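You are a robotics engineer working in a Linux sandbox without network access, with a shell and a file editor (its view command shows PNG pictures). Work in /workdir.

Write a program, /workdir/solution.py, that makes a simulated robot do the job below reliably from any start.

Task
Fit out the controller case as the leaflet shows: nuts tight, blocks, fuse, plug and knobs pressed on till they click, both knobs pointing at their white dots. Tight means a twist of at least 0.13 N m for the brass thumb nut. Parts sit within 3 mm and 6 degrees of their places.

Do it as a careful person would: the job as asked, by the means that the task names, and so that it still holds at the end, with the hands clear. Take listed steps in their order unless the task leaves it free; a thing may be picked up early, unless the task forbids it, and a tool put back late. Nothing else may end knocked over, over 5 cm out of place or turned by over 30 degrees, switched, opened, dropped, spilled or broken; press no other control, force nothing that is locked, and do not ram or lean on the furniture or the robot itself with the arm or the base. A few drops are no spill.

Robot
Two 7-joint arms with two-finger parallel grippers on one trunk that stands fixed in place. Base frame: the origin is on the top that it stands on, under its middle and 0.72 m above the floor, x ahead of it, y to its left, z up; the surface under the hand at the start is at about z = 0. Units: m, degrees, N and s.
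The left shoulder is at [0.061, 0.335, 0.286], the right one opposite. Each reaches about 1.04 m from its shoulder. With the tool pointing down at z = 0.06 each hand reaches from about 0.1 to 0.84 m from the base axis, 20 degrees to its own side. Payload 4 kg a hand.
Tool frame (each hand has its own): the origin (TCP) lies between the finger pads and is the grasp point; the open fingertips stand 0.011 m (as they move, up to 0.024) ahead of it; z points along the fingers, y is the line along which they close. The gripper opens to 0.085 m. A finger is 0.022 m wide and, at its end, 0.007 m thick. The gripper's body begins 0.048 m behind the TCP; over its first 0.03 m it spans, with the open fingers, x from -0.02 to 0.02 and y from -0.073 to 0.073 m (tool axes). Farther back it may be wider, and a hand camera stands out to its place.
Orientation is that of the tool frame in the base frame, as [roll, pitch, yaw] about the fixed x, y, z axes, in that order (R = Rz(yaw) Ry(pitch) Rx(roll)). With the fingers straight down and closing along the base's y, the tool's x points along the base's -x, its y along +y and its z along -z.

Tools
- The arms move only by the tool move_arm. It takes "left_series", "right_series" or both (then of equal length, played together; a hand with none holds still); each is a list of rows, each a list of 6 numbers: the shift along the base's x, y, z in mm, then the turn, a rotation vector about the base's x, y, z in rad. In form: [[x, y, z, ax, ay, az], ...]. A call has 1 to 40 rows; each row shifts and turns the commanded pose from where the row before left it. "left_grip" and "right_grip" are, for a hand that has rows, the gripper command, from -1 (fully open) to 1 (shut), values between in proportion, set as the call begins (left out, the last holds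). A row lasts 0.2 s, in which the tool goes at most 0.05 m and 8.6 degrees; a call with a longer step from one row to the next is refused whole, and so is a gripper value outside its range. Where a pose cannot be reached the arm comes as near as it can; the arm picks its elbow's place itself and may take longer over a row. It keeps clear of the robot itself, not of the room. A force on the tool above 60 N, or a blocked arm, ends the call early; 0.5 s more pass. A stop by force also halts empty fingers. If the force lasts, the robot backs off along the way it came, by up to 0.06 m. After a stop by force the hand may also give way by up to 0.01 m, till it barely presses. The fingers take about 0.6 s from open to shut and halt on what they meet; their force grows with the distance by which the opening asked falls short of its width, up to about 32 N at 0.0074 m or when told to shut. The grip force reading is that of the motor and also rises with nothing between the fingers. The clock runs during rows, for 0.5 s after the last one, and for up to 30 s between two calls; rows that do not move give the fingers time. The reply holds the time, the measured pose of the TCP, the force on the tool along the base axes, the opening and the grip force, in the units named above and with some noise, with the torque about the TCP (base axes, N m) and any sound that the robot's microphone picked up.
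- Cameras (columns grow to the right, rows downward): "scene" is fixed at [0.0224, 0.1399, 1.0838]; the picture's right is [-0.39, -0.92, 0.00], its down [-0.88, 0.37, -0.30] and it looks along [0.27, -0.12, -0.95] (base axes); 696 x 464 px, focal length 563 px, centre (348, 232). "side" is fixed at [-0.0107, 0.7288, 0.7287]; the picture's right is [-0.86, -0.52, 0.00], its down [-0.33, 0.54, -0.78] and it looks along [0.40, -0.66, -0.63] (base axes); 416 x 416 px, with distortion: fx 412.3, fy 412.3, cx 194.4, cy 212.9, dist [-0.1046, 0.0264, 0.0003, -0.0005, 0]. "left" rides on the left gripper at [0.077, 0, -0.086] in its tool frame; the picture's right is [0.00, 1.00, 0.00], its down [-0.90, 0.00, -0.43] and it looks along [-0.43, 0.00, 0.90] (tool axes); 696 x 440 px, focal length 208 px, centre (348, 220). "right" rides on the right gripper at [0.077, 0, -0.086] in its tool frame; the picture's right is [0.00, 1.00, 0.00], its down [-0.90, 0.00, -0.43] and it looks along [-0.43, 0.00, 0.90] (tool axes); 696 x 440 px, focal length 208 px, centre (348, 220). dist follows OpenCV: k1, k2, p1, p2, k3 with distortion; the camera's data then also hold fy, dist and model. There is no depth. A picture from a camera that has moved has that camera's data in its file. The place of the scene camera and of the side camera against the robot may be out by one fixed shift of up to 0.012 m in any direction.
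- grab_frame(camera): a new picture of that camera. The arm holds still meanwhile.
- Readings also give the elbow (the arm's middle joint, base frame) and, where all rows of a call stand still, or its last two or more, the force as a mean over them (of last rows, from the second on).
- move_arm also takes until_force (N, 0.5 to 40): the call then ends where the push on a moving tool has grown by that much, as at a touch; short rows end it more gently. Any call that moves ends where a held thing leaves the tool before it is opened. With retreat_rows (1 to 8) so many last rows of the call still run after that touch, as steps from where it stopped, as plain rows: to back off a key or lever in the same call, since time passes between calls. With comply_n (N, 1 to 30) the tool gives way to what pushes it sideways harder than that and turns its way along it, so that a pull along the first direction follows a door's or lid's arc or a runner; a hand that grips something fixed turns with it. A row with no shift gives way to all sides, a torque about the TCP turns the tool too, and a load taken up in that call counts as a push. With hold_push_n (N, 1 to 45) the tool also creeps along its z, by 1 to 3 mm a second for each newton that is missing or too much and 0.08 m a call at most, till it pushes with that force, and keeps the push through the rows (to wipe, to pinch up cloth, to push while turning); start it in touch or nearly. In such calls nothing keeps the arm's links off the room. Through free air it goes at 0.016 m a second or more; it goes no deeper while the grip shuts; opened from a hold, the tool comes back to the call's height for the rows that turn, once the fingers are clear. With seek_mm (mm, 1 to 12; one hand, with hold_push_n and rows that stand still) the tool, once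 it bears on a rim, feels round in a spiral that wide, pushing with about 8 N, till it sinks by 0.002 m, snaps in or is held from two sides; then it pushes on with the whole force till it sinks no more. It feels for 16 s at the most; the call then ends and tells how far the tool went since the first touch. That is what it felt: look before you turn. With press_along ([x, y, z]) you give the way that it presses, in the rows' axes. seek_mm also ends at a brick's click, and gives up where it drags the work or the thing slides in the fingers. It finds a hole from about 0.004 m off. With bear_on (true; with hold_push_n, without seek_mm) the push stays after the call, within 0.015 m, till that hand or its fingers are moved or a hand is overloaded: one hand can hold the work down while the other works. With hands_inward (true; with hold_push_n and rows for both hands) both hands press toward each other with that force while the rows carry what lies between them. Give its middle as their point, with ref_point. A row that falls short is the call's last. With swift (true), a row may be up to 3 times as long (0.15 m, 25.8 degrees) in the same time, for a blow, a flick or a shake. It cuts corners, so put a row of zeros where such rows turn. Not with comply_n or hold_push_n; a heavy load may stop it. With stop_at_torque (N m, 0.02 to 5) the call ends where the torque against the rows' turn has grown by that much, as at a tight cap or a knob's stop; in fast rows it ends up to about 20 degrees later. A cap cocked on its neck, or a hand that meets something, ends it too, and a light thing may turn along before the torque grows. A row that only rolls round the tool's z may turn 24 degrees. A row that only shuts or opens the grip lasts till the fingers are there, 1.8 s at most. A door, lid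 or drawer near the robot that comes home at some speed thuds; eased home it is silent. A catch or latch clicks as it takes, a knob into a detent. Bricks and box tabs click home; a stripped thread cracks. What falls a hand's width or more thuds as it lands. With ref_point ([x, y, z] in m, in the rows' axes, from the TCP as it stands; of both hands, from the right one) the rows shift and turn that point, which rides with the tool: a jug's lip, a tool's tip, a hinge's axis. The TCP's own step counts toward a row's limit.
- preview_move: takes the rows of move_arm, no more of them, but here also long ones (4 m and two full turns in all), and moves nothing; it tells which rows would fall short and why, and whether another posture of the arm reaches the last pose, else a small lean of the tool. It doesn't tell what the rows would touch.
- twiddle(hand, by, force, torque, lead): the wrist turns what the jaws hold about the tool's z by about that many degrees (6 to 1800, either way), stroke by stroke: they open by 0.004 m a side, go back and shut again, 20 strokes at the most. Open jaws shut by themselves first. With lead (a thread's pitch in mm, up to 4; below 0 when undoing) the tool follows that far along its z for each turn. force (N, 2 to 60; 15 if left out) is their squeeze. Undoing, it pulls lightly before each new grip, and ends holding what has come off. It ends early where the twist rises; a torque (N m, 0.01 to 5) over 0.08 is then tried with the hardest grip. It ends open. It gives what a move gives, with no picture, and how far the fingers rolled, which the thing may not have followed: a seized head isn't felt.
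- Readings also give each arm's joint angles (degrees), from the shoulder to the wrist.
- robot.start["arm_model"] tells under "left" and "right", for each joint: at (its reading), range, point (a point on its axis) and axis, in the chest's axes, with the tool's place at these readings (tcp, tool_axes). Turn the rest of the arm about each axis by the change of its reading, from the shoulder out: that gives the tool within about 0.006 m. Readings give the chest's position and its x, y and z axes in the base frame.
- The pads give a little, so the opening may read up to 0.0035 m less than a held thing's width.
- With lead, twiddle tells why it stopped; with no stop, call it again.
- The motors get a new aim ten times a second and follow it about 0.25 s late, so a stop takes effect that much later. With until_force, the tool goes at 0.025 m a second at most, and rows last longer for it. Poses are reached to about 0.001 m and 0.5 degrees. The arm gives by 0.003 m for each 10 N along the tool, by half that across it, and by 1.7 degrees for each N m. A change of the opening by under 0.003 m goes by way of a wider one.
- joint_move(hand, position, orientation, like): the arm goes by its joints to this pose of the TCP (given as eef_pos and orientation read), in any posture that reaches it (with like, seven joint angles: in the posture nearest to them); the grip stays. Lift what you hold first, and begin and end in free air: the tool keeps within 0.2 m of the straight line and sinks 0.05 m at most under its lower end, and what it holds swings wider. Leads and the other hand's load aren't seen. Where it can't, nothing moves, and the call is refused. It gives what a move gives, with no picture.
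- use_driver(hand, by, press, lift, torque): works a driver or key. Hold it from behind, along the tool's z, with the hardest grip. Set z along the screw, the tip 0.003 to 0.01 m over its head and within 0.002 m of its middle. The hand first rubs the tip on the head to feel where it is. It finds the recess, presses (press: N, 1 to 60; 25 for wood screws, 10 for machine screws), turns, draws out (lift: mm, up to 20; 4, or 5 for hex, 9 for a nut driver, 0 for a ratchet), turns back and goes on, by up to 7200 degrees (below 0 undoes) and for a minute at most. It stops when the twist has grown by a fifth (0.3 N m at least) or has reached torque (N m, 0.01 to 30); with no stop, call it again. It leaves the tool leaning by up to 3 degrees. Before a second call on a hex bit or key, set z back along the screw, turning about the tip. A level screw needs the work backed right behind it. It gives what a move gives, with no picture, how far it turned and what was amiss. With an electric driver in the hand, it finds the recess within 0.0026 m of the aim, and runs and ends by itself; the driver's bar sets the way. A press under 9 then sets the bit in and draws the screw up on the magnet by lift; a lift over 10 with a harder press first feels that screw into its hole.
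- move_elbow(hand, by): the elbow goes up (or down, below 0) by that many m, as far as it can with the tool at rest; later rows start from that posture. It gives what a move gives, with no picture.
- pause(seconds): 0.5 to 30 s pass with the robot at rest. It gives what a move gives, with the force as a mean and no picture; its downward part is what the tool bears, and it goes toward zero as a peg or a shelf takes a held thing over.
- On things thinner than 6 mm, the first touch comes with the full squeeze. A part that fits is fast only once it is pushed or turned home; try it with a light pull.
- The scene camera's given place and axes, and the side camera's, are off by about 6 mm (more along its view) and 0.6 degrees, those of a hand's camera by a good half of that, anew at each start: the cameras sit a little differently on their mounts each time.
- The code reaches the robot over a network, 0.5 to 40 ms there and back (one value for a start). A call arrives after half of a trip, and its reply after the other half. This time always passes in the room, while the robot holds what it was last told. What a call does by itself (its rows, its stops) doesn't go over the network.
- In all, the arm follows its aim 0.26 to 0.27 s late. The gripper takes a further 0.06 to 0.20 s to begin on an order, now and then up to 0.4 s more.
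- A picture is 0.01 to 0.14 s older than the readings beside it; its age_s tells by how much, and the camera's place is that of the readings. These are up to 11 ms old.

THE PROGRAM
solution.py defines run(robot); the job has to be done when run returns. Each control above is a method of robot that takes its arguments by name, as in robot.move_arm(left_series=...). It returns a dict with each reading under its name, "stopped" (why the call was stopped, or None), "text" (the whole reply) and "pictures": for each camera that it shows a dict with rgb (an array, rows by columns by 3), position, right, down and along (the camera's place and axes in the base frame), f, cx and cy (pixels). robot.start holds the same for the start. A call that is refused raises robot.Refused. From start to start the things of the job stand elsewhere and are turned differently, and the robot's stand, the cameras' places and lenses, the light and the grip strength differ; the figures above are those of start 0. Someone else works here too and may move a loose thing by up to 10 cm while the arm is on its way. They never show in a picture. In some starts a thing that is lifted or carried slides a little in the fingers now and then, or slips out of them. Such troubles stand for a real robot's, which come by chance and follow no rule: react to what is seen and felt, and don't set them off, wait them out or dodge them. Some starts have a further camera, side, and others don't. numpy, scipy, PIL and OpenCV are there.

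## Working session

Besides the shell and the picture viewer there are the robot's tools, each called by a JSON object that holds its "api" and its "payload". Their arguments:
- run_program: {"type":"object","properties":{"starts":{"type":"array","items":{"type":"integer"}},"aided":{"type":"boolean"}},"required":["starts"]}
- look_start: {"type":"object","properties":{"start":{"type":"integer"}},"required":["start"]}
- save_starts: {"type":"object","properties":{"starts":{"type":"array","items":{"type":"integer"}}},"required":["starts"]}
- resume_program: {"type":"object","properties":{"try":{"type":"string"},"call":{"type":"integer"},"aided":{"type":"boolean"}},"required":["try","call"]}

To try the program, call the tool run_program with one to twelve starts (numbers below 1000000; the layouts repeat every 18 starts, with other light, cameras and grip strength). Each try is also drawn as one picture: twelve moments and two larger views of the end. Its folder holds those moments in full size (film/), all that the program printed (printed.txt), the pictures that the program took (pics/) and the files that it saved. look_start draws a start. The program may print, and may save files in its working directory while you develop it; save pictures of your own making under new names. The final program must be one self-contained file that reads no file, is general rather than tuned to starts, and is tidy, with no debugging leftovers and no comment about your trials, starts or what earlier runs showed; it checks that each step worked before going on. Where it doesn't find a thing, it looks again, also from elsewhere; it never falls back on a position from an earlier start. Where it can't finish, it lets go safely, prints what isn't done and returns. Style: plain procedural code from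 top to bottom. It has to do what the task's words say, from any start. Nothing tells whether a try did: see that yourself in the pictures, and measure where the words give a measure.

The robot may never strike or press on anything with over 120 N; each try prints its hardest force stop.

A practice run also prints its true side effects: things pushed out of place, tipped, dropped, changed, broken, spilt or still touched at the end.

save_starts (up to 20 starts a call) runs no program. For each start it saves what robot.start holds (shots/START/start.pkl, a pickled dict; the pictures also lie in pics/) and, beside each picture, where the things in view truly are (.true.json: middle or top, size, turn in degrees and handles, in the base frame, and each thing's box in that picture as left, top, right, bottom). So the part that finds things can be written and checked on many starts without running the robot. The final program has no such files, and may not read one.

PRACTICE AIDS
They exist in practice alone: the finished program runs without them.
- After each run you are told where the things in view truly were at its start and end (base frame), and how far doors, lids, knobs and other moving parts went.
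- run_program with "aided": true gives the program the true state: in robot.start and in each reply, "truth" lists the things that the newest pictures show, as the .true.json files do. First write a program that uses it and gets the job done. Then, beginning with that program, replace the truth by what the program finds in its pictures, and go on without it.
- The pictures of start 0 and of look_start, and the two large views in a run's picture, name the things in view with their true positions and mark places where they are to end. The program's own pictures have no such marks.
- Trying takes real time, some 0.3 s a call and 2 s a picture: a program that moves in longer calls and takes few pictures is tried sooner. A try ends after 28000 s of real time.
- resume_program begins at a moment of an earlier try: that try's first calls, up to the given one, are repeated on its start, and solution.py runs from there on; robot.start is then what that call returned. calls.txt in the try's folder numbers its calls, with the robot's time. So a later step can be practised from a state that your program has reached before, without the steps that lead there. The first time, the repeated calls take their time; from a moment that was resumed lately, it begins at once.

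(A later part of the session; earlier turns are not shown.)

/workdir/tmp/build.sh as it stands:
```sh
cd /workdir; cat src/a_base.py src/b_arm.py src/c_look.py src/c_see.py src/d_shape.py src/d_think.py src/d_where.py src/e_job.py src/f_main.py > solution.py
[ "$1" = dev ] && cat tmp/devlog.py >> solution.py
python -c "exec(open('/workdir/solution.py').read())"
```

```bash
cd /workdir && cat src/a_base.py src/b_arm.py
```

```text
"""Fit out the controller case: board, nuts, terminal blocks, fuse, knobs and plug.

Lengths are in mm, angles in degrees, and poses are 4 x 4 matrices in the base frame.
"""
import itertools
from types import SimpleNamespace

import cv2
import numpy as np
from scipy.ndimage import gaussian_filter1d
from scipy.optimize import least_squares, minimize
from scipy.spatial.distance import cdist
from scipy.spatial.transform import Rotation

inv = np.linalg.inv
norm = np.linalg.norm

# The case: origin on the bench under its middle, x away from the cable glands.
RIM = 78.0
CASE_HOLES = np.array([[x, y, RIM] for x in (-128.2, 128.2) for y in (-79.1, 79.1)])
SWITCH = np.array([-117.5, 57.0, 57.0])
LEAD_REACH = 310.0
FITTINGS = [((-164, -66, 0), (-140, -40, 54)), ((-171, -40, 0), (-140, 35, 61)),
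            ((-168, 44, 0), (-140, 72, 58)), ((-134, 48, 0), (-108, 84, 60))]
FITTINGS += [((x - 10, y - 11, 0), (x + 10, y + 11, 4)) for x in (-105, 105) for y in (-101, 101)]
FITTINGS += [((x - 3, y - 4, 0), (x + 3, y + 4, 54)) for x in (-95.5, 115.5) for y in (-26, 26)]
FITTINGS += [((x - 4, y - 2, 0), (x + 4, y + 2, 54)) for x in (-47, 81) for y in (-82, 82)]
FITTINGS += [((x - 8, y - 8, 0), (x + 8, y + 8, RIM)) for x in (-127, 127) for y in (-77, 77)]
BOARD_SEAT = (10.0, 0.0, 34.0)
BENCH = [(-30, -270), (-250, -220), (-290, 20), (-130, 230), (100, 230)]

# The board: origin in the middle of its upper face, x away from the green headers.
RINGS = np.array([[-40.0, y, 0] for y in (-45, 0, 45)])
DOTS = np.array([[57.5, -50, 0], [7.5, -50, 0]])
SINK = (12.0, 0.0, 15.2)
COMPONENTS = [((-102, -78, -30), (102, 78, 1)), ((-1, 30, 0), (23, 69, 33)), ((86, 62, 0), (94, 70, 12)),
              ((66, -56, 0), (78, -44, 7)), ((16, -56, 0), (28, -44, 7)), ((69, -4, 0), (75, 4, 7)),
              ((63, 41, 0), (69, 55, 7)), ((-84, -68, 0), (-78, -36, 7)), ((-84, -11, 0), (-78, 11, 7)),
              ((-84, 36, 0), (-78, 68, 7))]

# Loose parts: origin in the middle; wire openings, pointer and lead face -x.
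SIZE = {"nut": (18, 18, 15), "block4": (15, 38, 21), "block3": (15, 29, 21),
        "fuse": (13, 16, 22), "knob": (15, 15, 19), "plug": (13, 21, 18),
        "board": (34, 24, 36.6)}
ROUND = ("nut", "knob")

# The leaflet's steps after the board: part and the place of its middle on the board.
STEPS = [("nut", (-40, 0, 7.5)), ("nut", (-40, -45, 7.5)), ("nut", (-40, 45, 7.5)),
         ("block4", (-81, -52, 10.5)), ("block3", (-81, 0, 10.5)), ("block4", (-81, 52, 10.5)),
         ("fuse", (72, 0, 11)), ("knob", (72, -50, 17)), ("knob", (22, -50, 17)),
         ("plug", (66, 48, 9))]

SIDE = {"left": 1, "right": -1}
HOVER = 140.0
TIGHT = 0.13
SPINS = (0, 45, -45, 90, -90, 135, -135, 180)
SNAG = 10000  # the cost of a grasp that may catch the lead
NO_PLAN = (np.inf, None, None)

S = SimpleNamespace()


class Trouble(Exception):
    """An attempt went wrong; the step may be tried again."""


class Failure(Exception):
    """The job can't be finished."""


# ---------------------------------------------------------------- geometry

def shift(x=0.0, y=0.0, z=0.0):
    T = np.eye(4)
    T[:3, 3] = x, y, z
    return T


def turn(axis, angle):
    c, s = np.cos(np.radians(angle)), np.sin(np.radians(angle))
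    i, j = {"x": (1, 2), "y": (2, 0), "z": (0, 1)}[axis]
    T = np.eye(4)
    T[i, i], T[i, j], T[j, i], T[j, j] = c, -s, s, c
    return T


def flat(x, y, yaw, z=0.0):
    return shift(x, y, z) @ turn("z", yaw)


def nudge(v):
    """The pose, or poses, of a shift v[:3] and a rotation vector v[3:]."""
    T = np.tile(np.eye(4), v.shape[:-1] + (1, 1))
    T[..., :3, 3], T[..., :3, :3] = v[..., :3], Rotation.from_rotvec(v[..., 3:], degrees=True).as_matrix()
    return T


def apply(T, points):
    return np.asarray(points, float) @ T[:3, :3].T + T[:3, 3]


def heading(v):
    return np.degrees(np.arctan2(v[1], v[0]))


def wrap(angle):
    return (angle + 180) % 360 - 180


def at_height(T, z):
    return shift(z=z - T[2, 3]) @ T


def circle(radius, count, z=0.0):
    a = np.linspace(0, 2 * np.pi, count, endpoint=False)
    return np.c_[radius * np.cos(a), radius * np.sin(a), np.full(count, z)]


def grid(*axes):
    return np.stack(np.meshgrid(*axes, indexing="ij"), -1).reshape(-1, len(axes)).astype(float)


DOWN = turn("y", 180)


# ---------------------------------------------------------------- arm model

UPPER, FORE, WRIST = 420.8, 314.3, 309.5
LOW = np.array([-170, -120, -170, 8, -170, 12, -168])
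HIGH = np.array([170, 120, 170, 143.5, 170, 114, 168])


def shoulder(hand):
    return np.array([60.0, 330.0 * SIDE[hand], 286.0])


def solve(hand, T):
    """Joint angles for a tool pose with the elbow up, or None."""
    s = SIDE[hand]
    w = T[:3, 3] - WRIST * T[:3, 2] - shoulder(hand)
    d = norm(w)
    if not abs(UPPER - FORE) < d < UPPER + FORE:
        return None
    q4 = np.degrees(np.arccos((d * d - UPPER ** 2 - FORE ** 2) / (2 * UPPER * FORE)))
    q2 = np.degrees(np.arccos(w[2] / d) - np.arccos((UPPER ** 2 + d * d - FORE ** 2) / (2 * UPPER * d)))
    W = turn("y", -q2 - q4) @ turn("z", -heading(w)) @ T @ turn("z", 180)
    q5 = heading(W[:2, 2])
    W = turn("z", -q5) @ W
    q6 = heading((W[2, 2], W[0, 2]))
    q = np.array([-s * heading(w), q2, 0, q4, s * q5, q6, s * heading((W[1, 1], W[1, 0]))])
    return q if (q >= LOW).all() and (q <= HIGH).all() else None


def links(hand, q):
    """Elbow, wrist and tool pose at these joint angles."""
    s = SIDE[hand]
    E = shift(*shoulder(hand)) @ turn("z", -s * q[0]) @ turn("y", q[1]) @ shift(z=UPPER)
    W = E @ turn("z", s * q[2]) @ turn("y", q[3]) @ shift(z=FORE)
    T = W @ turn("z", s * q[4]) @ turn("y", q[5]) @ turn("z", s * q[6] + 180) @ shift(z=WRIST)
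    return E[:3, 3], W[:3, 3], T


def gripper(gap):
    """Balls (x, y, z, radius) in the tool frame that outline the hand at this opening."""
    g = gap / 2
    rows = [(24, g + 7, 11), (17, g + 7, 11), (16, g + 14, 11), (6, g + 14, 11), (-4, g + 14, 11),
            (-14, g + 14, 11), (-21, g + 30, 19), (-36, g * 0.7 + 42, 19), (-52, g * 0.4 + 55, 19),
            (-70, 66, 19)]
    balls = [(a * half, b * y, z, 0) for z, outer, half in rows for y in (g, outer)
             for a in (-1, 0, 1) for b in (-1, 1)]
    balls += [(0, 0, -85, 40), (77, 0, -92, 26), (-36, 0, -100, 26), (52, 22, -150, 38), (52, -22, -150, 38)]
    balls += [(0, 0, -z, 46) for z in (125, 165, 205, 245, 285)]
    return np.array(balls, float)


def box(T, low, high, upright_cylinder=False):
    low, high = np.array(low, float), np.array(high, float)
    return inv(T @ shift(*(low + high) / 2)), (high - low) / 2, upright_cylinder


def thing_boxes(thing):
    half = np.array(SIZE[thing.kind]) / 2
    found = [box(thing.T, -half, half, thing.kind in ROUND)]
    if thing.kind == "board":
        found += [box(thing.T @ inv(shift(*SINK)), low, high) for low, high in COMPONENTS]
    return found


def outline(kind):
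    """Balls in a part's own frame that outline it."""
    if kind == "board":
        points = grid(np.linspace(-101, 101, 9), np.linspace(-77, 77, 7), [-3]) - SINK
    elif kind in ROUND:
        points = np.vstack([circle(SIZE[kind][0] / 2, 8, z * SIZE[kind][2] / 2) for z in (-1, 1)])
    else:
        points = grid((-0.5, 0.5), np.linspace(-0.5, 0.5, 5), (-0.5, 0.5)) * SIZE[kind]
    return np.c_[points, np.zeros(len(points))]


def fixtures(more=()):
    """Boxes for the robot's stand, the case, the leaflet, the walls, the rack and what is fitted."""
    eye = np.eye(4)
    found = [box(eye, (-100, -26, 0), (62, 26, 102)), box(eye, (-47, -47, 0), (47, 47, 45), True),
             box(shift(-5, 0, 100) @ turn("y", -14), (-22, -22, 0), (22, 22, 900), True)]
    for name in SIDE:
        found.append(box(shift(*shoulder(name)), (-48, -48, -286), (48, 48, -90), True))
        found.append(box(shift(*shoulder(name)), (-68, -68, -90), (68, 68, 60), True))
    if S.case is not None:
        for s in (-1, 1):
            found.append(box(S.case @ shift(y=87 * s), (-134, -3, 0), (134, 3, RIM)))
            found.append(box(S.case @ shift(x=136.5 * s), (-3, -85, 0), (3, 85, RIM)))
            fence = max(680 + 120 * s, max(s * apply(inv(S.case), shoulder(name))[1] for name in SIDE) + 220)
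            found.append(box(S.case @ shift(y=s * (fence + 300)), (-2000, -300, 0), (2000, 300, 2000)))
            found.append(box(S.case @ shift(x=s * 715 - 35), (-300, -2000, 0), (300, 2000, 2000)))
        found += [box(S.case, low, high) for low, high in FITTINGS]
        leaflet, half = (S.case @ shift(150), 320) if S.leaflet is None else (S.leaflet, 212)
        found.append(box(leaflet @ turn("y", 27), (0, -half, -20), (150, half, 300)))
    found += [piece for thing in S.fitted for piece in thing_boxes(thing)]
    return [np.array(column) for column in zip(*found, *more)]


def obstacles(hand, but=None):
    """Boxes for all that this hand has to keep off when its turn comes, leaving out one thing."""
    found = [piece for thing in S.things if thing is not but for piece in thing_boxes(thing)]
    other = "left" if hand == "right" else "right"
    elbow, wrist, tool = links(other, S.rest[other] if other == S.working else joints(other))
    for a, b, r in ((shoulder(other), elbow, 65), (elbow, wrist, 60), (wrist, tool[:3, 3], 95)):
        along = flat(*a[:2], heading(b - a), a[2]) @ turn("y", heading(((b - a)[2], norm((b - a)[:2]))))
        found.append(box(along, (-r, -r, -50), (r, r, norm(b - a) + 30), True))
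    return fixtures(found)


def distance(balls, boxes):
    """The least distance between any of the balls and any of the boxes."""
    frames, half, cylinder = boxes
    p = np.abs(balls[:, :3] @ frames[:, :3, :3].transpose(0, 2, 1) + frames[:, None, :3, 3])
    p[cylinder, :, 0] = np.hypot(p[cylinder, :, 0], p[cylinder, :, 1])
    p[cylinder, :, 1] = 0
    p -= half[:, None]
    return (norm(np.maximum(p, 0), axis=2) + np.minimum(p.max(2), 0) - balls[:, 3]).min()


def carried(T, balls):
    return np.c_[apply(T, balls[:, :3]), balls[:, 3]]


def clearance(hand, q, balls, boxes):
    """The room left round the hand and forearm; thick parts count with a margin."""
    elbow, wrist, tool = links(hand, q)
    forearm = np.c_[np.linspace(elbow, wrist, 6), np.full(6, 52)]
    balls = np.vstack([carried(tool, balls), forearm])
    balls[balls[:, 3] > 0, 3] += 6
    return min(distance(balls, boxes), (balls[:, 2] - balls[:, 3]).min() + 10)


# ---------------------------------------------------------------- moving

def act(name, **arguments):
    S.reply = getattr(S.robot, name)(**arguments)
    S.clicked = S.clicked or any(line.startswith("heard") and ("snap" in line or "click" in line)
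                                 for line in S.reply["text"].splitlines())
    thing = S.held
    if thing is not None and opening(S.working) < 8:
        S.aim[S.working] = where(S.working)
        thing.T, S.held = at_height(where(S.working) @ thing.grasp, 10), None
        grip(S.working, thing.gap)
        raise Trouble(f"the {thing.kind} slipped out of the fingers")
    if thing is not None:
        thing.gap = opening(S.working)
    return S.reply["stopped"]


def where(hand):
    T = shift(*np.array(S.reply[hand + "_eef_pos"]) * 1000)
    T[:3, :3] = Rotation.from_euler("xyz", S.reply[hand + "_orientation"], degrees=True).as_matrix()
    return T


def joints(hand):
    return np.array(S.reply[hand + "_joint angles"])


def opening(hand):
    return S.reply[hand + "_finger_gap"] * 1000


def rows(hand, series, **options):
    """Play rows, and keep track of the commanded pose."""
    try:
        stopped = act("move_arm", **{hand + "_series": np.array(series, float).tolist()}, **options)
    except S.robot.Refused as refusal:
        raise Trouble(f"a move was refused: {refusal}")
    if stopped or options.get("hold_push_n"):
        S.aim[hand] = where(hand)
    else:
        for row in series:
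            S.aim[hand][:3, 3] += row[:3]
            S.aim[hand][:3, :3] = Rotation.from_rotvec(row[3:]).as_matrix() @ S.aim[hand][:3, :3]
    return stopped


def slide(hand, by, step=20.0, **options):
    count = min(40, max(1, int(np.ceil(norm(by) / step))))
    return rows(hand, [np.r_[np.array(by) / count, 0, 0, 0]] * count, **options)


def roll(hand, angle, step, **options):
    """Turn the tool about its own axis, clockwise as seen from behind it."""
    count = max(1, int(np.ceil(abs(angle) / step)))
    return rows(hand, [np.r_[0, 0, 0, S.aim[hand][:3, 2] * np.radians(angle / count)]] * count, **options)


def grip(hand, gap):
    rows(hand, [np.zeros(6)], **{hand + "_grip": float(np.clip(1 - gap / 42.5, -1, 1))})


def swing(hand, q):
    """Go by the joints to this posture; tells whether the robot took the order."""
    T = links(hand, q)[2]
    try:
        stopped = act("joint_move", hand=hand, position=(T[:3, 3] / 1000).tolist(), like=q.tolist(),
                      orientation=Rotation.from_matrix(T[:3, :3]).as_euler("xyz", degrees=True).tolist())
    except S.robot.Refused:
        return False
    S.aim[hand] = where(hand) if stopped else T
    if stopped:
        raise Trouble(f"the {hand} arm was stopped: {stopped}")
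    return True


def step_to(hand, T):
    q = solve(hand, T)
    if q is None or not swing(hand, q):
        raise Trouble(f"a pose is beyond the {hand} arm")


def routes(hand, start, goal, balls, boxes, tries=0, reach=np.inf):
    """Lists of postures that lead clear of everything to the goal, within reach of the switch; the tries are random."""
    up = np.array([0, -1, 0, 0, 0, 0.5, 0])
    need = min(15, clearance(hand, start, balls, boxes) - 2, clearance(hand, goal, balls, boxes) - 2)
    middle = (start + goal) / 2
    ahead = [np.array([np.clip(q[0], -45, 45), 10, 0, 95, 0, 75, q[6]]) for q in (start, middle, goal)]
    detours = [[], [middle + 3 * up], [middle + 8 * up], [middle + 20 * up], [start + 15 * up, goal + 15 * up],
               ahead[1:2], ahead[::2], [start + 30 * up, goal + 30 * up], [start + 15 * up, ahead[1], goal + 15 * up]]
    for i in range(tries):
        near = np.random.normal([start, middle, goal], np.random.random() * np.array([30, 20, 0, 30, 0, 15, 30]))
        detours.append([np.clip(q, LOW + 1, HIGH - 1) for q in (near[:1], near[1:2], near[2:], near[::2], near)[i % 5]])
    switch = np.zeros(3) if S.case is None else apply(S.case, SWITCH)
    for via in detours:
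        stops, places = [start] + via + [goal], [links(hand, q)[2][:3, 3] for q in via]
        if all(p[2] > HOVER - 26 and norm(p - switch) < reach for p in places) and all(
                clearance(hand, q, balls, boxes) >= need for a, b in zip(stops, stops[1:])
                for q in np.linspace(a, b, 3 + int(np.abs(b - a).max() / 5))):
            yield stops[1:]


def travel(hand, T, load=None):
    """Go through free air to T, by another way if one is refused; load is the thing in the hand."""
    balls, goal, boxes = gripper(opening(hand)), solve(hand, T), obstacles(hand, load)
    if load is not None:
        balls = np.vstack([balls, carried(load.grasp, outline(load.kind))])
    reach = LEAD_REACH if load is not None and load.kind == "plug" else np.inf
    for refused in range(0 if goal is None else 12):
        stops = next(itertools.islice(routes(hand, joints(hand), goal, balls, boxes, 1000, reach), refused, None), None)
        if stops is None:
            break
        if all(swing(hand, q) for q in stops):
            return
    raise Trouble(f"no free way for the {hand} arm")


def rise(hand):
    height = where(hand)[2, 3]
    if height < HOVER - 26:
        slide(hand, (0, 0, HOVER - height))


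def rest_posture(hand):
    """The arm folded up beside its base, as far outward as there is room."""
    boxes = obstacles(hand)
    postures = [np.array([-outward, 5, 0, 112, 0, 63, 0]) for outward in (60, 45, 30, 15, 0)]
    return next((q for q in postures if clearance(hand, q, gripper(85), boxes) > 10), joints(hand))


def park(hand):
    rise(hand)
    q = np.r_[S.rest[hand][:6], np.clip(joints(hand)[6], -160, 160)]
    if clearance(hand, q, gripper(85), obstacles(hand)) < 5:
        q = S.rest[hand]
    if np.abs(q - joints(hand)).max() > 3:
        travel(hand, links(hand, q)[2])


def take_turn(hand):
    """Let this arm work, with the other one out of its way."""
    if S.working != hand:
        park("left" if hand == "right" else "right")
        S.working = hand
```

```bash
cd /workdir && cat src/c_look.py src/d_where.py src/f_main.py && cat tmp/devlog.py && cat tmp/exp_plug.py
```

```text
# ---------------------------------------------------------------- taking pictures

LENS = np.array([77.0, 0.0, -86.0])


def take_picture(hand):
    """A view from this hand's camera, once the arm has settled."""
    act("pause", seconds=0.5)
    return view_of(S.robot.grab_frame(camera=hand)["pictures"][hand], hand)


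def in_sight(eye, target, boxes):
    ray = np.linspace(target + (0, 0, 12), eye, 50)[3:]
    return distance(np.c_[ray, np.zeros(len(ray))], boxes) > 0


def vantage(hand, eyes, target, yaws):
    """The cost and pose of the handiest way to see the target with the camera at one of the eyes."""
    boxes, balls, now = obstacles(hand), gripper(85), joints(hand)
    options = []
    for eye in eyes:
        if target[2] < 50 and not in_sight(eye, target, boxes):
            continue
        for yaw, lean in itertools.product(yaws, (0, 20, 40, -20)):
            T = turn("z", yaw) @ turn("y", -lean) @ DOWN
            T[:3, 3] = eye - T[:3, :3] @ LENS
            x, y, z = T[:3, :3].T @ (target - eye)
            if T[2, 3] > HOVER - 25 and -0.45 < x / z < 0.15 and abs(y) < 0.8 * z:
                q = solve(hand, T)
                if q is not None and abs(q[4]) < 70:
                    options.append((np.abs(q - now).max() + abs(lean) + norm(target - eye) / 2, q, T))
    for cost, q, T in sorted(options, key=lambda option: option[0]):
        if clearance(hand, q, balls, boxes) > 15 and any(routes(hand, now, q, balls, boxes)):
            return cost + 70 * (hand != S.working), T
    return np.inf, None


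def look(target, eyes, hands, yaws=range(0, 360, 30)):
    """A view of the target from one of the eyes, or None if no hand gets there."""
    (_, T), hand = min(((vantage(hand, eyes, target, yaws), hand) for hand in hands), key=lambda pair: pair[0][0])
    if T is None:
        return None
    try:
        take_turn(hand)
        rise(hand)
        travel(hand, T)
    except Trouble as trouble:
        print(f"looking: {trouble}")
        return None
    return take_picture(hand)


def look_around(target, heights, count):
    """Up to count views of the target from well different directions."""
    start = np.random.uniform(0, 45)
    eyes = np.vstack([apply(flat(*target[:2], start), circle(radius * height, 8, height))
                      for radius in (0.3, 0.55, 0.85) for height in heights])
    views = []
    while len(views) < count:
        view = look(target, eyes, [views[0].hand] if views else S.hands)
        view = view or look(target, eyes, S.hands)
        if view is None:
            break
        views.append(view)
        rays, taken = eyes - target, camera(view)[:3, 3] - target
        eyes = eyes[rays @ taken < np.cos(np.radians(25)) * norm(rays, axis=1) * norm(taken)]
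    return views


# ---------------------------------------------------------------- finding the work

def case_views(hand):
    """Views of the case from three heights, with the wrist turned both ways."""
    take_turn(hand)
    middle, yaw = apply(S.case, (0, 0, RIM)), heading(S.case[:2, 0])
    first = min((1, -1), key=lambda s: vantage(hand, [apply(S.case, (0, -20 * s, 290))], middle, [yaw + 90 * s])[0])
    eyes = [(-60, -40, 400), (0, -20, 290), (0, -45, 226)]
    views = [look(middle, [apply(S.case, (x, y * s, z))], [hand], [yaw + 90 * s])
             for s, order in ((first, eyes), (-first, eyes[::-1])) for x, y, z in order]
    return [view for view in views if view]


def find_case():
    """Find the case, and calibrate on it the camera of each hand that reaches it."""
    views = [view_of(S.robot.start["pictures"][name], name if name in SIDE else None) for name in ("scene", *SIDE)]
    for y in (0, -300, 300, -150, 150):
        S.case = guess_case(views)
        views = []
        if S.case is not None:
            S.rest = {hand: rest_posture(hand) for hand in SIDE}
            near = [hand for hand in SIDE if norm((S.case[:3, 3] - shoulder(hand))[:2]) < 800]
            shots = {hand: case_views(hand) for hand in near}
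            S.hands = [hand for hand in near if len(shots[hand]) > 3]
            views = [view for hand in S.hands for view in shots[hand]]
            case = guess_case(views[1::3]) if views else None
            case = None if case is None else calibrate(views, case)
            if case is not None:
                S.case = case
                for hand in S.hands:
                    learn_wood(shots[hand])
                S.case = best_of(rated("stud bar", case @ turn("z", flip), views[::3]) for flip in (0, 180)).T
                return views[::3]
        S.mount.update(left=np.eye(4), right=np.eye(4))
        S.hands = list(SIDE)
        views += look_around(np.array([400.0, y, RIM]), (450,), 2)
        views.append(view_of(S.robot.grab_frame(camera="scene")["pictures"]["scene"]))
    raise Failure("the case wasn't found")


def survey(spots, views):
    """Look over the bench at these places round the case, and note where parts may lie."""
    views += [view for spot in spots for view in look_around(apply(S.case, (*spot, 0)), (340,), 1)]
    if not views:
        raise Trouble("the bench can't be looked over")
    if not S.fitted:
        board = SimpleNamespace(kind="board", T=guess_board(views, S.case[:3, 3], 700, 3) @ shift(*SINK), quality=0)
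        S.things = [board] + [thing for thing in S.things if thing.kind != "board"]
    if S.leaflet is None:
        S.leaflet = fit_leaflet(views)
    S.clutter = clutter(views)
    trace_lead(views, apply(S.case, (-90, 150, 0)), 200, 3, 0.5)
    S.hints = {colour: sorted(places[:12], key=lambda p: any(norm(p - q) < 20 for q in S.empty))[:7]
               for colour, places in zip(COLOURS, blobs(views, S.case[:3, 3], 540, COLOURS))}


def inspect(p, kind):
    """Look closely at a place and bring what is known of it up to date; gives the part of this kind there, or None."""
    views = look_around(p, (290,) if kind == "board" else (215, 280), 3)
    if len(views) < 2:
        found = []
    elif kind == "board":
        found = [board for board in [fit_board(views, p)] if board.quality > 0.8]
    else:
        found = recognise(views, p, kind)
        trace_lead(views, p, 50, 2, 0.75)
    S.hints = {colour: [q for q in places if norm((q - p)[:2]) > 30] for colour, places in S.hints.items()}
    S.things = found + [thing for thing in S.things if norm(thing.T[:2, 3] - p[:2]) > 40
                        and all(apart(thing, other) > 13 for other in found)]
    there = [thing for thing in found if thing.kind == kind and norm(thing.T[:2, 3] - p[:2]) < 40]
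    S.empty += [] if there else [p]
    return best_of(there) if there else None


def locate(kind):
    """A loose part of this kind, just looked at from all sides."""
    for _ in range(4):
        for _ in range(8):
            known = sorted((thing for thing in S.things if thing.kind == kind),
                           key=lambda thing: norm((thing.T - where(S.working))[:2, 3]) - 300 * min(thing.quality, 1))
            places = [thing.T[:3, 3] for thing in known] + S.hints.get(PAINT[kind][0], [])
            thing = inspect(places[0], kind) if places else None
            if thing is not None:
                return thing
        survey(BENCH + [(-60, 0), (60, 0), (120, -230), (-100, 380)], [])
    raise Failure(f"no {kind} is to be seen")


# ---------------------------------------------------------------- the job

def run(robot):
    vars(S).update(robot=robot, reply=robot.start, clicked=False, working=None, held=None, case=None, leaflet=None,
                   things=[], fitted=[], empty=[], lead=np.zeros((0, 3)), wood={},
                   mount={name: np.eye(4) for name in (None, *SIDE)})
    S.aim = {hand: where(hand) for hand in SIDE}
    S.rest = {hand: joints(hand) for hand in SIDE}
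    try:
        survey(BENCH, find_case())
        board = S.case @ shift(*BOARD_SEAT)
        fit("board", board @ shift(*SINK))
        for kind, place in STEPS:
            if kind != "nut" and S.fitted[-1].kind == "nut":
                check_seat(S.fitted[0], board @ shift(*SINK))
                board = S.fitted[0].T @ inv(shift(*SINK))
            fit(kind, board @ shift(*place))
        print("The case is fitted out.")
    except Exception as failure:
        steps = ["board"] + [kind for kind, _ in STEPS]
        print(f"Stopped because {failure}. Not fitted: {', '.join(steps[len(S.fitted):])}.")
    for step in ([recover] if S.held else []) + [lambda: park("left"), lambda: park("right")]:
        try:
            step()
        except Exception as trouble:
            print(f"Clearing away: {trouble}.")


# ---- dev logging
import pickle,time,sys,traceback,builtins
KIND={'circuit board':'board','brass thumb nut':'nut','four-way terminal block':'block4','three-way terminal block':'block3','pointer knob':'knob','cube fuse':'fuse','switch plug':'plug'}
LOG=[];EV=[]
def ev(*a):
    EV.append(f"{S.reply['time_s']:.0f} "+' '.join(str(np.round(x,2).tolist()) if isinstance(x,(float,np.ndarray,np.floating)) else str(x) for x in a))
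def print(*a):
    if str(a[0]).startswith(('Stopped','Clearing')): EV.append(traceback.format_exc())
    if 'slipped' in str(a[0]): ev('    slip at',where(S.working)[:3,3].round(),str(S.slip)[:150])
    ev('PRINT',*a); builtins.print(f"{S.reply['time_s']:.0f}",*[str(x)[:90] for x in a])
_act=act
def act(name,**k):
    S.gap0=S.held.gap if S.held else 0
    try: st=_act(name,**k)
    except Trouble: S.slip=(name,round(float(S.gap0),1),sys._getframe(2).f_code.co_name,sys._getframe(3).f_code.co_name,sys._getframe(4).f_code.co_name); raise
    h=k.get('hand') or ('left' if 'left_series' in k else 'right')
    heard=[l for l in S.reply['text'].splitlines() if l.startswith('heard')]
    if st or heard or name=='twiddle' or 'hold_push_n' in k:
        ev('   ',name,{a:b for a,b in k.items() if 'series' not in a and a not in('position','orientation','like','hand','ref_point')},'->',str(st)[:60],heard,where(h)[:3,3].round(1),'F',np.array(S.reply[h+'_ft_force']),'gap',round(opening(h),1))
    return st
def tlist(t): return [] if t is None else t['things'] if isinstance(t,dict) else t
def take_picture(hand):
    act('pause',seconds=0.5); r=S.robot.grab_frame(camera=hand); p=r['pictures'][hand]
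    f=sys._getframe(1); names=[]
    while f: names.append(f.f_code.co_name); f=f.f_back
    tag=next((n for n in names if n in('case_views','survey','inspect','confirm','check_hold','check_seat','height_seen','set_pointer','find_case')),'?')
    LOG.append(dict(tag={'case_views':'cal','height_seen':'check_seat'}.get(tag,tag),t=S.reply['time_s'],cam=hand,pic={k:v for k,v in p.items() if k!='rgb'},truth=r.get('truth'),
        read={k:v for k,v in S.reply.items() if k not in('pictures','text','truth','arm_model')},held=None if S.held is None else (S.held.kind,S.held.grasp.copy(),S.held.gap),
        things=[(t.kind,t.T.copy(),t.quality) for t in S.things],fitted=[(t.kind,t.T.copy()) for t in S.fitted],lead=S.lead.copy()))
    with open('pics.pkl','ab') as fh: pickle.dump(cv2.imencode('.png',p['rgb'])[1],fh)
    return view_of(p,hand)
def vs(t):
    c=[x for e in LOG[-3:] for x in tlist(e.get('truth')) if KIND.get(x['name'])==t.kind][::-1]
    s=f"{t.kind}{t.T[:3,3].round().astype(int).tolist()} y{heading(t.T[:2,0]):.0f} t{np.degrees(np.arccos(np.clip(t.T[2,2],-1,1))):.0f} q{t.quality:.2f}"
    if not c: return s
    p=apply(t.T,(-12*(t.kind=='board'),0,0)); x=min(c,key=lambda x:norm(np.array(x['centre'])*1000-p))
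    d=p-np.array(x['centre'])*1000; dy=wrap(heading(t.T[:2,0])-x['yaw']-90)
    if t.kind in('block4','block3','fuse'): dy=wrap(2*dy)/2
    return s+f" (err {d.round(1).tolist()} {0 if t.kind=='nut' else dy:.0f} tilt {x['tilt']:.0f})"
_inspect=inspect
def inspect(p,kind):
    n=len(LOG); old=list(S.things); t=_inspect(p,kind)
    for e in LOG[n:]: e['group']=n; e['target']=p.copy(); e['tag']='side '+kind
    ev('inspect',kind,p.round(),f'#{n}+{len(LOG)-n}','->',t and vs(t),'| others:',[vs(o) for o in S.things if o is not t and not any(o is x for x in old) and ('err' not in vs(o) or o.quality<1)]); return t
_polish=polish
def polish(*a,**k):
    S.last=_polish(*a,**k); return S.last
def wrapped(name):
    f=globals()[name]
    def g(*a):
        t=[x for x in a if hasattr(x,'kind')][0]; T0=t.T if S.held is None else where(S.working)@t.grasp
        if name=='check_seat': T0=a[1]
        try: return f(*a)
        finally:
            F=where(S.working) if name=='check_hold' else np.eye(4); x=''
            if name=='check_hold': x=f"pitch {Rotation.from_matrix((inv(F)@S.last.T@inv(T0)@F)[:3,:3]).as_rotvec(degrees=True)[1]:.1f} believed "+vs(SimpleNamespace(kind=t.kind,T=F@t.grasp,quality=0)).split('(')[-1]
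            if name=='confirm' and t.kind=='knob': x='final '+vs(t).split('(')[-1]
            ev(name,f'#{len(LOG)-1}',S.working,f'lean {lean_of(where(S.working)):.0f}',vs(S.last),'moved',(F[:3,:3].T@(S.last.T-T0)[:3,3]).round(1),x)
    globals()[name]=g
for _n in('confirm','check_hold'): wrapped(_n)
_hs=height_seen
def height_seen(thing,seat,count):
    r=_hs(thing,seat,count); ev('height_seen',f'#{len(LOG)-1}',r,vs(S.last),'off',(S.last.T-seat)[:3,3].round(1)); return r
_pick=pick
def pick(thing,way):
    ev('pick',thing.kind,way.hand,f'lean {lean_of(way.take):.0f} cost {way.cost:.0f} w{way.width} g{way.gap} across {heading(way.take[:2,1]):.0f}',way.grasp[:3,3].round(1),'e',way.entry.round()); _pick(thing,way)
_grip=grip
def grip(hand,gap):
    _grip(hand,gap)
    if gap==0 and sys._getframe(1).f_code.co_name!='tighten': ev('    shut',opening(hand),where(hand)[:3,3].round(1))
_pointing=pointing
def pointing(T,view):
    r=_pointing(T,view)
    if sys._getframe(1).f_code.co_name in('confirm','set_pointer'): ev('pointing',vs(SimpleNamespace(kind='knob',T=r[0],quality=r[1])))
    return r
_survey=survey
def survey(spots,views):
    if 'case' not in LOG[0]: LOG[0].update(case=S.case,mount=dict(S.mount),hands=S.hands,rest=S.rest,wood=S.wood); ev('case',S.case[:2,3],heading(S.case[:2,0]),S.hands)
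    _survey(spots,views); LOG[0]['leaflet']=S.leaflet; ev('survey',len(views),'leaflet',None if S.leaflet is None else S.leaflet[:2,3].round())
_staging=staging_plan
def staging_plan(thing,seats,righting=False):
    r=_staging(thing,seats,righting)
    if righting: return r
    ev('staging',thing.kind,r[1] and (round(r[0]),r[1].hand,round(lean_of(r[1].take)),r[2][:3,3].round().tolist(),round(float(r[2][2,2]),1),round(heading(r[2][:2,1])-90))); return r
_fp=fitting_plan
def fitting_plan(thing,seats):
    r=_fp(thing,seats)
    if sys._getframe(1).f_code.co_name=='fetch' and r[0]>1000: ev('plan',r[0])
    return r
_swing=swing
def swing(h,q):
    r=_swing(h,q)
    if not r: ev('REFUSED',joints(h).round(),q.round())
    return r
_tw=twist_withstood
def twist_withstood(hand):
    r=_tw(hand); ev('twist',r,S.reply[hand+'_grip_force'],joints(hand).round()); return r
_fitting=fit
def fit(kind,seat):
    ev('== fit',kind); open('ev.txt','w').write('\n'.join(EV)); _fitting(kind,seat)
_run=run
def run(robot):
    t0=time.time(); LOG.append(dict(tag='start',truth=robot.start.get('truth'),pics={n:dict(pic={k:v for k,v in p.items() if k!='rgb'},png=cv2.imencode('.png',p['rgb'])[1]) for n,p in robot.start['pictures'].items()},read={k:v for k,v in robot.start.items() if k not in('pictures','text','truth','arm_model')}))
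    try: _run(robot)
    except Exception: EV.append(traceback.format_exc()); builtins.print(traceback.format_exc()[-400:])
    finally:
        pickle.dump(LOG,open('log.pkl','wb')); open('ev.txt','w').write('\n'.join(EV)); builtins.print('wall',round(time.time()-t0),'MB',__import__('resource').getrusage(0).ru_maxrss//1024)


# ---- dev experiment: drop the plug on its way, and fetch it again
def _run(robot):
    vars(S).update(robot=robot, reply=robot.start, clicked=False, working=None, held=None, case=None, leaflet=None,
                   things=[], fitted=[], empty=[], lead=np.zeros((0, 3)), wood={},
                   mount={name: np.eye(4) for name in (None, *SIDE)})
    S.aim = {hand: where(hand) for hand in SIDE}
    S.rest = {hand: joints(hand) for hand in SIDE}
    survey(BENCH, find_case())
    board = S.case @ shift(*BOARD_SEAT)
    fit("board", board @ shift(*SINK))
    seat=board@shift(*STEPS[-1][1]); out=[]
    for trial in range(9):
        S.troubles, S.cleared, S.failed, taken = 0, 0, [], None
        ev('== trial',trial); open('ev.txt','w').write('\n'.join(EV))
        for n in range(10):
            try:
                recover()
                taken=fetch('plug',[seat])
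                if taken:
                    hand,thing,goal=taken
                    q0=joints(hand); offer(hand,thing,goal); break
            except Trouble as t:
                ev('PRINT',t); S.troubles+=1; taken=None
            except Failure as t:
                ev('PRINT',t); break
        out.append(n+1 if taken else 'X')
        if not taken or S.reply['time_s']>1050: break
        rise(hand); q1=joints(hand); u=np.random.uniform(0.25,1)
        q=q1+u*(q0-q1); T=links(hand,q)[2]
        try: travel(hand,at_height(T,max(T[2,3],HOVER)),thing)
        except Trouble as t: ev('PRINT',t)
        thing.T, S.held = at_height(where(hand) @ thing.grasp, 10), None
        ev('DROP',thing.T[:2,3].round(),in_case(thing.T[:3,3])); grip(hand,40)
    builtins.print('rounds',out)
```

```bash
cd /workdir && cat src/d_think.py
```

```text
# ---------------------------------------------------------------- recognising things

def in_case(points, margin=0):
    return (np.abs(apply(inv(S.case), points)[..., :2]) < np.add((136.5, 87), margin)).all(-1)


def floor_at(points):
    """The height of what lies under these points: the bench, the case's floor, or the board in it."""
    on_board = (np.abs(apply(inv(S.case), points)[..., :2] - BOARD_SEAT[:2]) < (102, 85)).all(-1) & bool(S.fitted)
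    return np.where(on_board, BOARD_SEAT[2], 21 * in_case(points))


def top_at(p):
    """The height of the highest fixed thing at a place in the case."""
    boxes = fixtures()
    return next((z - 3 for z in range(int(RIM), 24, -1) if distance(np.r_[p[:2], z, 3][None], boxes) <= 0), floor_at(p))


def shows(view, points):
    """Whether neither the fingers nor the case's walls hide these points."""
    eye, clear = camera(view)[:3, 3], sample(view.free, project(view, points)) > 0.99
    for z in (RIM, 55, 32):
        share = np.clip((z - points[..., 2:]) / (eye[2] - points[..., 2:]), 0, 1)
        clear &= in_case(points + share * (eye - points)) == in_case(points)
    return clear


def painted(views, points, colours, least=1):
    """For each colour, the share of the views that show it at each point, counted out of so many at least."""
    seen = [(view, shows(view, points), project(view, points)) for view in views]
    count = np.maximum(sum(clear for _, clear, _ in seen), least).astype(np.float32)
    return [sum(clear * sample(hue(view, name), pixels) for view, clear, pixels in seen) / count for name in colours]


def blobs(views, centre, reach, colours):
    """For each colour, the places round the centre with a small patch of it; first the plain ones on bare wood."""
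    points = plane(shift(*centre[:2]), reach, reach, 3)
    points[..., 2] = floor_at(points) + 9
    free = np.ones(points.shape[:2], bool)
    for frame, half, _ in zip(*fixtures([piece for thing in S.things if thing.kind == "board"
                                         for piece in thing_boxes(thing)])):
        free &= (np.abs(apply(frame, points)) > half + (3, 3, 6)).any(-1)
    found, (wood, *shares) = [], painted(views, points, ["wood", *colours])
    for share in shares:
        strength = (blur(share * free, 1.7) - 1.2 * blur(share * free, 7)) * free
        peaks = (strength == cv2.dilate(strength, np.ones((5, 5)))) & (strength > 0.07)
        found.append(points[peaks][np.argsort(-(strength * (0.1 + blur(wood, 7) ** 2))[peaks])])
    return found


def postures(kind):
    """The ways in which a part can rest, each as a list of poses on a floor at zero."""
    if kind in ROUND:
        ways = [(np.eye(4), 360 if kind == "knob" else 1), (turn("x", 180), 1), (turn("y", 90), 360)]
        ways += [(turn("y", 50), 360)] if kind == "nut" else []
    else:
        ways = [(np.eye(4), 180), (turn("x", 180), 180), (turn("y", 90), 360), (turn("x", 90), 360)]
    if kind == "plug":
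        ways += [(turn(axis, 45), 360) for axis in "xy"]
    return [np.array([flat(0, 0, yaw, height_of(kind, R) / 2) @ R for yaw in range(start, min(start + 180, span), 12)])
            for R, span in ways for start in range(0, span, 180)]


def right_way_round(part, views):
    """The part turned end for end where that fits better; a plug counts only with a lead leaving it."""
    options = [rated(part.kind, part.T @ turn(axis, angle), views) for axis, angle in zip("xxyz", (0, 180, 180, 180))]
    for option in options if part.kind == "plug" else ():
        lead = painted(views, apply(option.T, grid((-8, -10, -12, -14), [0], [4])[None]), ["orange"])[0].mean()
        option.merit += 100 * lead
        option.quality *= min(1, 0.5 + 5 * lead)
    return best_of(options)


def fit_part(kind, p, floor, views):
    """The best-fitting part of this kind near a point: at rest at the floor's height, or else leaning."""
    steps = np.linspace(-1, 1, 4) * (5 if "block" in kind else 3)
    offsets = np.array([shift(*p[:2] + d, floor) for d in grid(steps, steps)])
    views = [window(view, p, 40) for view in views]
    starts = []
    for poses in postures(kind):
        poses = (offsets[:, None] @ poses).reshape(-1, 4, 4)
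        scores = merit(kind, poses, views, 1.5)
        starts.append((scores.max(), poses[scores.argmax()]))
    fits = [polish(kind, T, views, (1.5, 1.5, 0, 0, 0, 6)) for _, T in sorted(starts, key=lambda start: -start[0])[:4]]
    best = best_of(fits)
    if 0.4 < best.quality < 1.35 or kind == "plug":
        leaning = [polish(kind, shift(z=2) @ fit.T, views, (3, 3, 4, 12, 12, 8)) for fit in fits]
        best = best_of([best] + [fit for fit in leaning if fit.merit > 1.15 * best.merit + 8
                                 and fit.T[2, 3] - height_of(kind, fit.T) / 2 > floor - 3])
    return right_way_round(best, views)


def recognise(views, centre, wanted):
    """The loose parts near a point: all kinds close by, and those of the wanted kind's colour farther out too."""
    found = [fit_part(wanted, centre, top_at(centre), views)] if in_case(centre) else []
    for colour, places in zip(COLOURS, blobs(views, centre, 135, COLOURS)):
        kinds = [kind for kind in SIZE if PAINT[kind][0] == colour]
        for p in places[(wanted in kinds) | (norm((places - centre)[:, :2], axis=1) < 75) & ~in_case(places)][:10]:
            if not any(other.quality > 1.2 and (np.abs(apply(inv(other.T), p)) < np.divide(SIZE[other.kind], 2)).all()
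                       for other in found):
                found += [fit_part(kind, p, floor_at(p), views) for kind in kinds]
    parts = []
    for part in sorted(found, key=lambda part: -part.merit):
        alone = all(apart(part, other) > 13 for other in parts + S.fitted[1:])
        if part.quality > 0.62 and alone and distance(np.r_[part.T[:3, 3], 2][None], fixtures()) > 0:
            parts.append(part)
            if part.kind == "knob" and upright(part.T):
                fits = [pointing(part.T, view) for view in views]
                pointer = sum((inv(part.T) @ T)[:2, 0] * max(match, 0) ** 4 for T, match in fits)
                part.T = part.T @ turn("z", heading(pointer))
    return parts


def apart(thing, other):
    return norm((thing.T - other.T)[:2, 3])


def board_pattern(x, y):
    d = np.maximum(np.abs(x) - 101.5, np.abs(y) - 77.5)
    inside, round_it = (d < 0) & (d > -25), (d > 0) & (d < 20)
    return inside / inside.sum() - round_it / round_it.sum()


def guess_board(views, centre, reach, z):
    """The level pose, up to half a turn, in which a board at this height covers the most blue."""
    points = plane(shift(*centre[:2], z), reach, reach, 4)
    return sweep(painted(views, points, ["blue"])[0], points, 4, board_pattern, 156, range(0, 180, 4))[1]


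def fit_board(views, centre):
    """The best-fitting board round a point: flat on the bench, or else at any height and lean."""
    fits = []
    for z, spread in ((3, (5, 5, 0, 0, 0, 2)), (34, (8, 8, 8, 8, 8, 3)), (70, (8, 8, 12, 10, 10, 3))):
        T = guess_board(views, centre, 300, z)
        fits += [polish("board", T @ turn("z", flip) @ shift(*SINK), views, spread, sigmas=(4, 2, 1, 0.5))
                 for flip in (0, 180)]
        if best_of(fits).quality > 1.2:
            break
    return best_of(fits)


def fit_leaflet(views):
    """The pose of the middle of the leaflet's lower edge, or None."""
    places = grid(range(130, 230, 6), range(-150, 151, 6), (-6, -3, 0, 3, 6))
    poses = np.array([S.case @ flat(*place) for place in places])
    views = [window(view, apply(S.case, (230, 0, 130)), 360) for view in views]
    scores = np.concatenate([merit("leaflet", batch, views, 2) for batch in np.array_split(poses, 10)])
    leaflet = polish("leaflet", poses[scores.argmax()], views, (3, 3, 0, 0, 0, 1.5))
    return leaflet.T if leaflet.merit > 60 else None


def trace_lead(views, centre, reach, step, share):
    """Bring the points of the plug's lead round this place up to date: those that this share of the views show."""
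    side, heights = np.arange(-reach - 20, reach + 21, step), np.arange(-8, 96, step)
    columns = grid(side, side, heights).reshape(-1, len(heights), 3) + np.r_[centre[:2], 0]
    found = []
    for batch in np.array_split(columns, 8):
        orange = painted(views, batch, ["orange"], min(len(views), 2 + len(views) // 5))[0]
        best = np.arange(len(batch)), gaussian_filter1d(orange, 5 / step, mode="constant").argmax(1)
        found.append(batch[best][orange[best] > share])
    found = np.vstack(found)
    S.lead = np.vstack([S.lead[(np.abs(S.lead - centre)[:, :2] > reach).any(1)],
                        found[norm(found - apply(S.case, SWITCH), axis=1) < LEAD_REACH - 20]])


def clutter(views):
    """The places round the case that don't show as bare bench."""
    points = plane(shift(*S.case[:2, 3]), 600, 600, 5)
    return points[blur(painted(views, points, ["wood"])[0], 1) < 0.45][:, :2]


def standard(values):
    return (values - values.mean()) / (norm(values - values.mean()) + 1e-3)


def pointing(T, view):
    """A standing knob's pose with -x along its pointer, and how well its face matches.

    The pointer runs on down the knob's side, which tells the most where that side faces the camera.
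    """
    top, side = plane(np.eye(4), 8, 8, 0.4), plane(shift(-7.6) @ turn("y", 90), 4.5, 2.4, 0.3).reshape(-1, 3)
    r, grey = norm(top, axis=2), view.rgb.sum(2)
    face = blur(((r > 5.3) & (r < 7.1) | (np.abs(top[..., 1]) < 0.9) & (top[..., 0] < 0)).astype(np.float32), 1.3)
    patches = [(top[r < 6.4] + (0, 0, 9.5), face[r < 6.4]), (side, np.exp(-side[:, 1] ** 2))]

    def matches(x):
        pose = T @ flat(x[0], x[1], 10 * x[2])
        return [standard(sample(grey, project(view, apply(pose, points)[None]))[0]) @ standard(shade)
                for points, shade in patches]

    x = max(grid([0], [0], range(36)), key=lambda x: matches(x)[0])
    facing = abs(wrap(heading(-apply(inv(T), camera(view)[:3, 3])) - 10 * x[2])) < 40
    x = minimize(lambda x: -np.dot(matches(x), (1, facing)), x, method="Nelder-Mead",
                 options={"initial_simplex": x + 0.4 * np.eye(4, 3), "xatol": 0.01}).x
    return T @ flat(*x[:2], 10 * x[2]), matches(x)[0]
```

```bash
cd /workdir && sh tmp/build.sh && cat tmp/x7.py tmp/x1.py && python tmp/x7.py 040_start18:7 040_start20:3 040_start27:1
```

```text
import sys,re
for r in sys.argv[1:]:
    r,*tr=r.split(':'); ls=open(f'runs/{r}/ev.txt').read().replace("'","").split('\n'); print('##',r); on=not tr; last=''
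    for l in ls:
        m=re.match(r'\d+ == trial (\d+)',l)
        if m:
            on=not tr or m.group(1) in tr
            if on: print('==',m.group(1),last)
        if 'DROP' in l: last=l
        if not on: continue
        m=re.match(r'(\d+) inspect (\w+) .*?(#\d+).*?-> (None|\w+\[.*?\] y\S+ t\S+ q\S+)( \(err .*?\))?',l)
        if m: print(' ',m.group(1),m.group(3),m.group(4),(m.group(5) or '').replace('err ','').replace(', ',',')); continue
        if re.match(r'\d+ staging',l): print('     st',re.sub(r'\.0|,','',l.split('staging')[1])[:60]); continue
        if ' pick ' in l: print('     pick',re.sub(r'\.0|,','',l.split('pick')[1])[:90])
        if 'PRINT' in l or 'thud' in l or 'blocked' in l: print('     !',l[:80].replace('PRINT',''))
        if ' shut ' in l: print('       shut',l.split()[2])
exec(open('/workdir/tmp/groups.py').read())
import sys
L=opened(sys.argv[1]); ims=[]
for i in map(int,sys.argv[2:]):
    e=L[i]; v=mk(e); t=[t for t in truths(e) if t.kind=='plug']
    p=t[0].p if t else e.get('target',np.array([400,100,0]))
    im=crop(v,p,60,3).copy(); cv2.putText(im,f"#{i} {e['t']:.0f}",(5,15),0,.5,(0,0,255)); ims.append(im)
sheet(ims,4)
## 040_start18
== 7 584 DROP [461.0, 89.0] True
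  594 #88 plug[457, 80, 42] y-34 t90 q1.14  ([-0.1,0.1,0.2] -89 tilt 90)
     st  plug None
     st  plug None
     ! 594  no hand can take the plug where it lies
  608 #91 plug[457, 80, 42] y-41 t91 q0.83  ([-0.0,0.3,-0.2] -96 tilt 90)
     st  plug None
     st  plug None
     ! 608  no hand can take the plug where it lies
  621 #94 plug[457, 80, 42] y-41 t89 q0.91  ([-0.2,0.3,-0.1] -96 tilt 90)
     st  plug None
     st  plug None
     ! 621  no hand can take the plug where it lies
  635 #97 plug[457, 80, 42] y-40 t89 q0.91  ([-0.0,0.3,0.3] -95 tilt 90)
     st  plug None
     st  plug None
     ! 635  no hand can take the plug where it lies
  648 #100 plug[457, 80, 42] y-46 t88 q0.94  ([-0.2,0.0,0.2] -101 tilt 90)
     st  plug None
     st  plug None
     ! 648  no hand can take the plug where it lies
  664 #103 plug[457, 80, 42] y-42 t91 q0.73  ([-0.1,0.3,0.2] -97 tilt 90)
     st  plug None
     st  plug None
     ! 664  no hand can take the plug where it lies
  678 #106 plug[457, 80, 42] y-29 t89 q1.04  ([0.1,0.1,0.5] -84 tilt 90)
     st  plug None
     st  plug None
     ! 678  no hand can take the plug where it lies
  692 #109 plug[457, 80, 42] y-39 t91 q0.91  ([-0.1,0.3,0.0] -94 tilt 90)
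     st  plug None
     st  plug None
     ! 692  no hand can take the plug where it lies
  705 #112 plug[457, 80, 42] y-52 t87 q0.95  ([-0.4,0.2,0.0] -107 tilt 90)
     st  plug None
     st  plug None
     ! 705  no hand can take the plug where it lies
  718 #115 plug[457, 80, 42] y-45 t88 q0.91  ([-0.1,0.3,-0.2] -100 tilt 90)
     st  plug None
     st  plug None
     ! 718  no hand can take the plug where it lies
## 040_start20
== 3 322 DROP [480.0, 89.0] True
  334 #48 None 
  350 #51 None 
  361 #54 None 
  378 #57 None 
  394 #60 None 
  407 #63 None 
  422 #66 None 
  463 #76 None 
  480 #79 None 
  498 #81 None 
  520 #84 None 
  544 #87 None 
  544 #90 None 
  559 #90 None 
  605 #100 None 
  621 #103 None 
  635 #106 None 
  654 #109 None 
  670 #112 None 
  685 #115 None 
  700 #118 None 
  740 #128 None 
  755 #131 None 
  768 #134 None 
  782 #137 None 
  792 #140 None 
  805 #141 None 
  820 #144 None 
     ! 848  no plug is to be seen
## 040_start27
== 1 239 DROP [461.0, -199.0] False
  248 #40 None 
  263 #43 None 
  283 #46 None 
  296 #49 None 
  307 #52 None 
  322 #55 None 
  362 #65 None 
  379 #68 None 
  393 #70 None 
  406 #73 None 
  432 #76 None 
  447 #79 None 
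  462 #82 None 
  520 #92 None 
  532 #95 None 
  548 #97 None 
  561 #99 None 
  582 #102 None 
  600 #105 None 
  618 #108 None 
  653 #118 None 
  664 #119 None 
  678 #121 None 
  694 #124 None 
  709 #127 None 
  721 #130 None 
  735 #133 None 
     ! 766  no plug is to be seen
```

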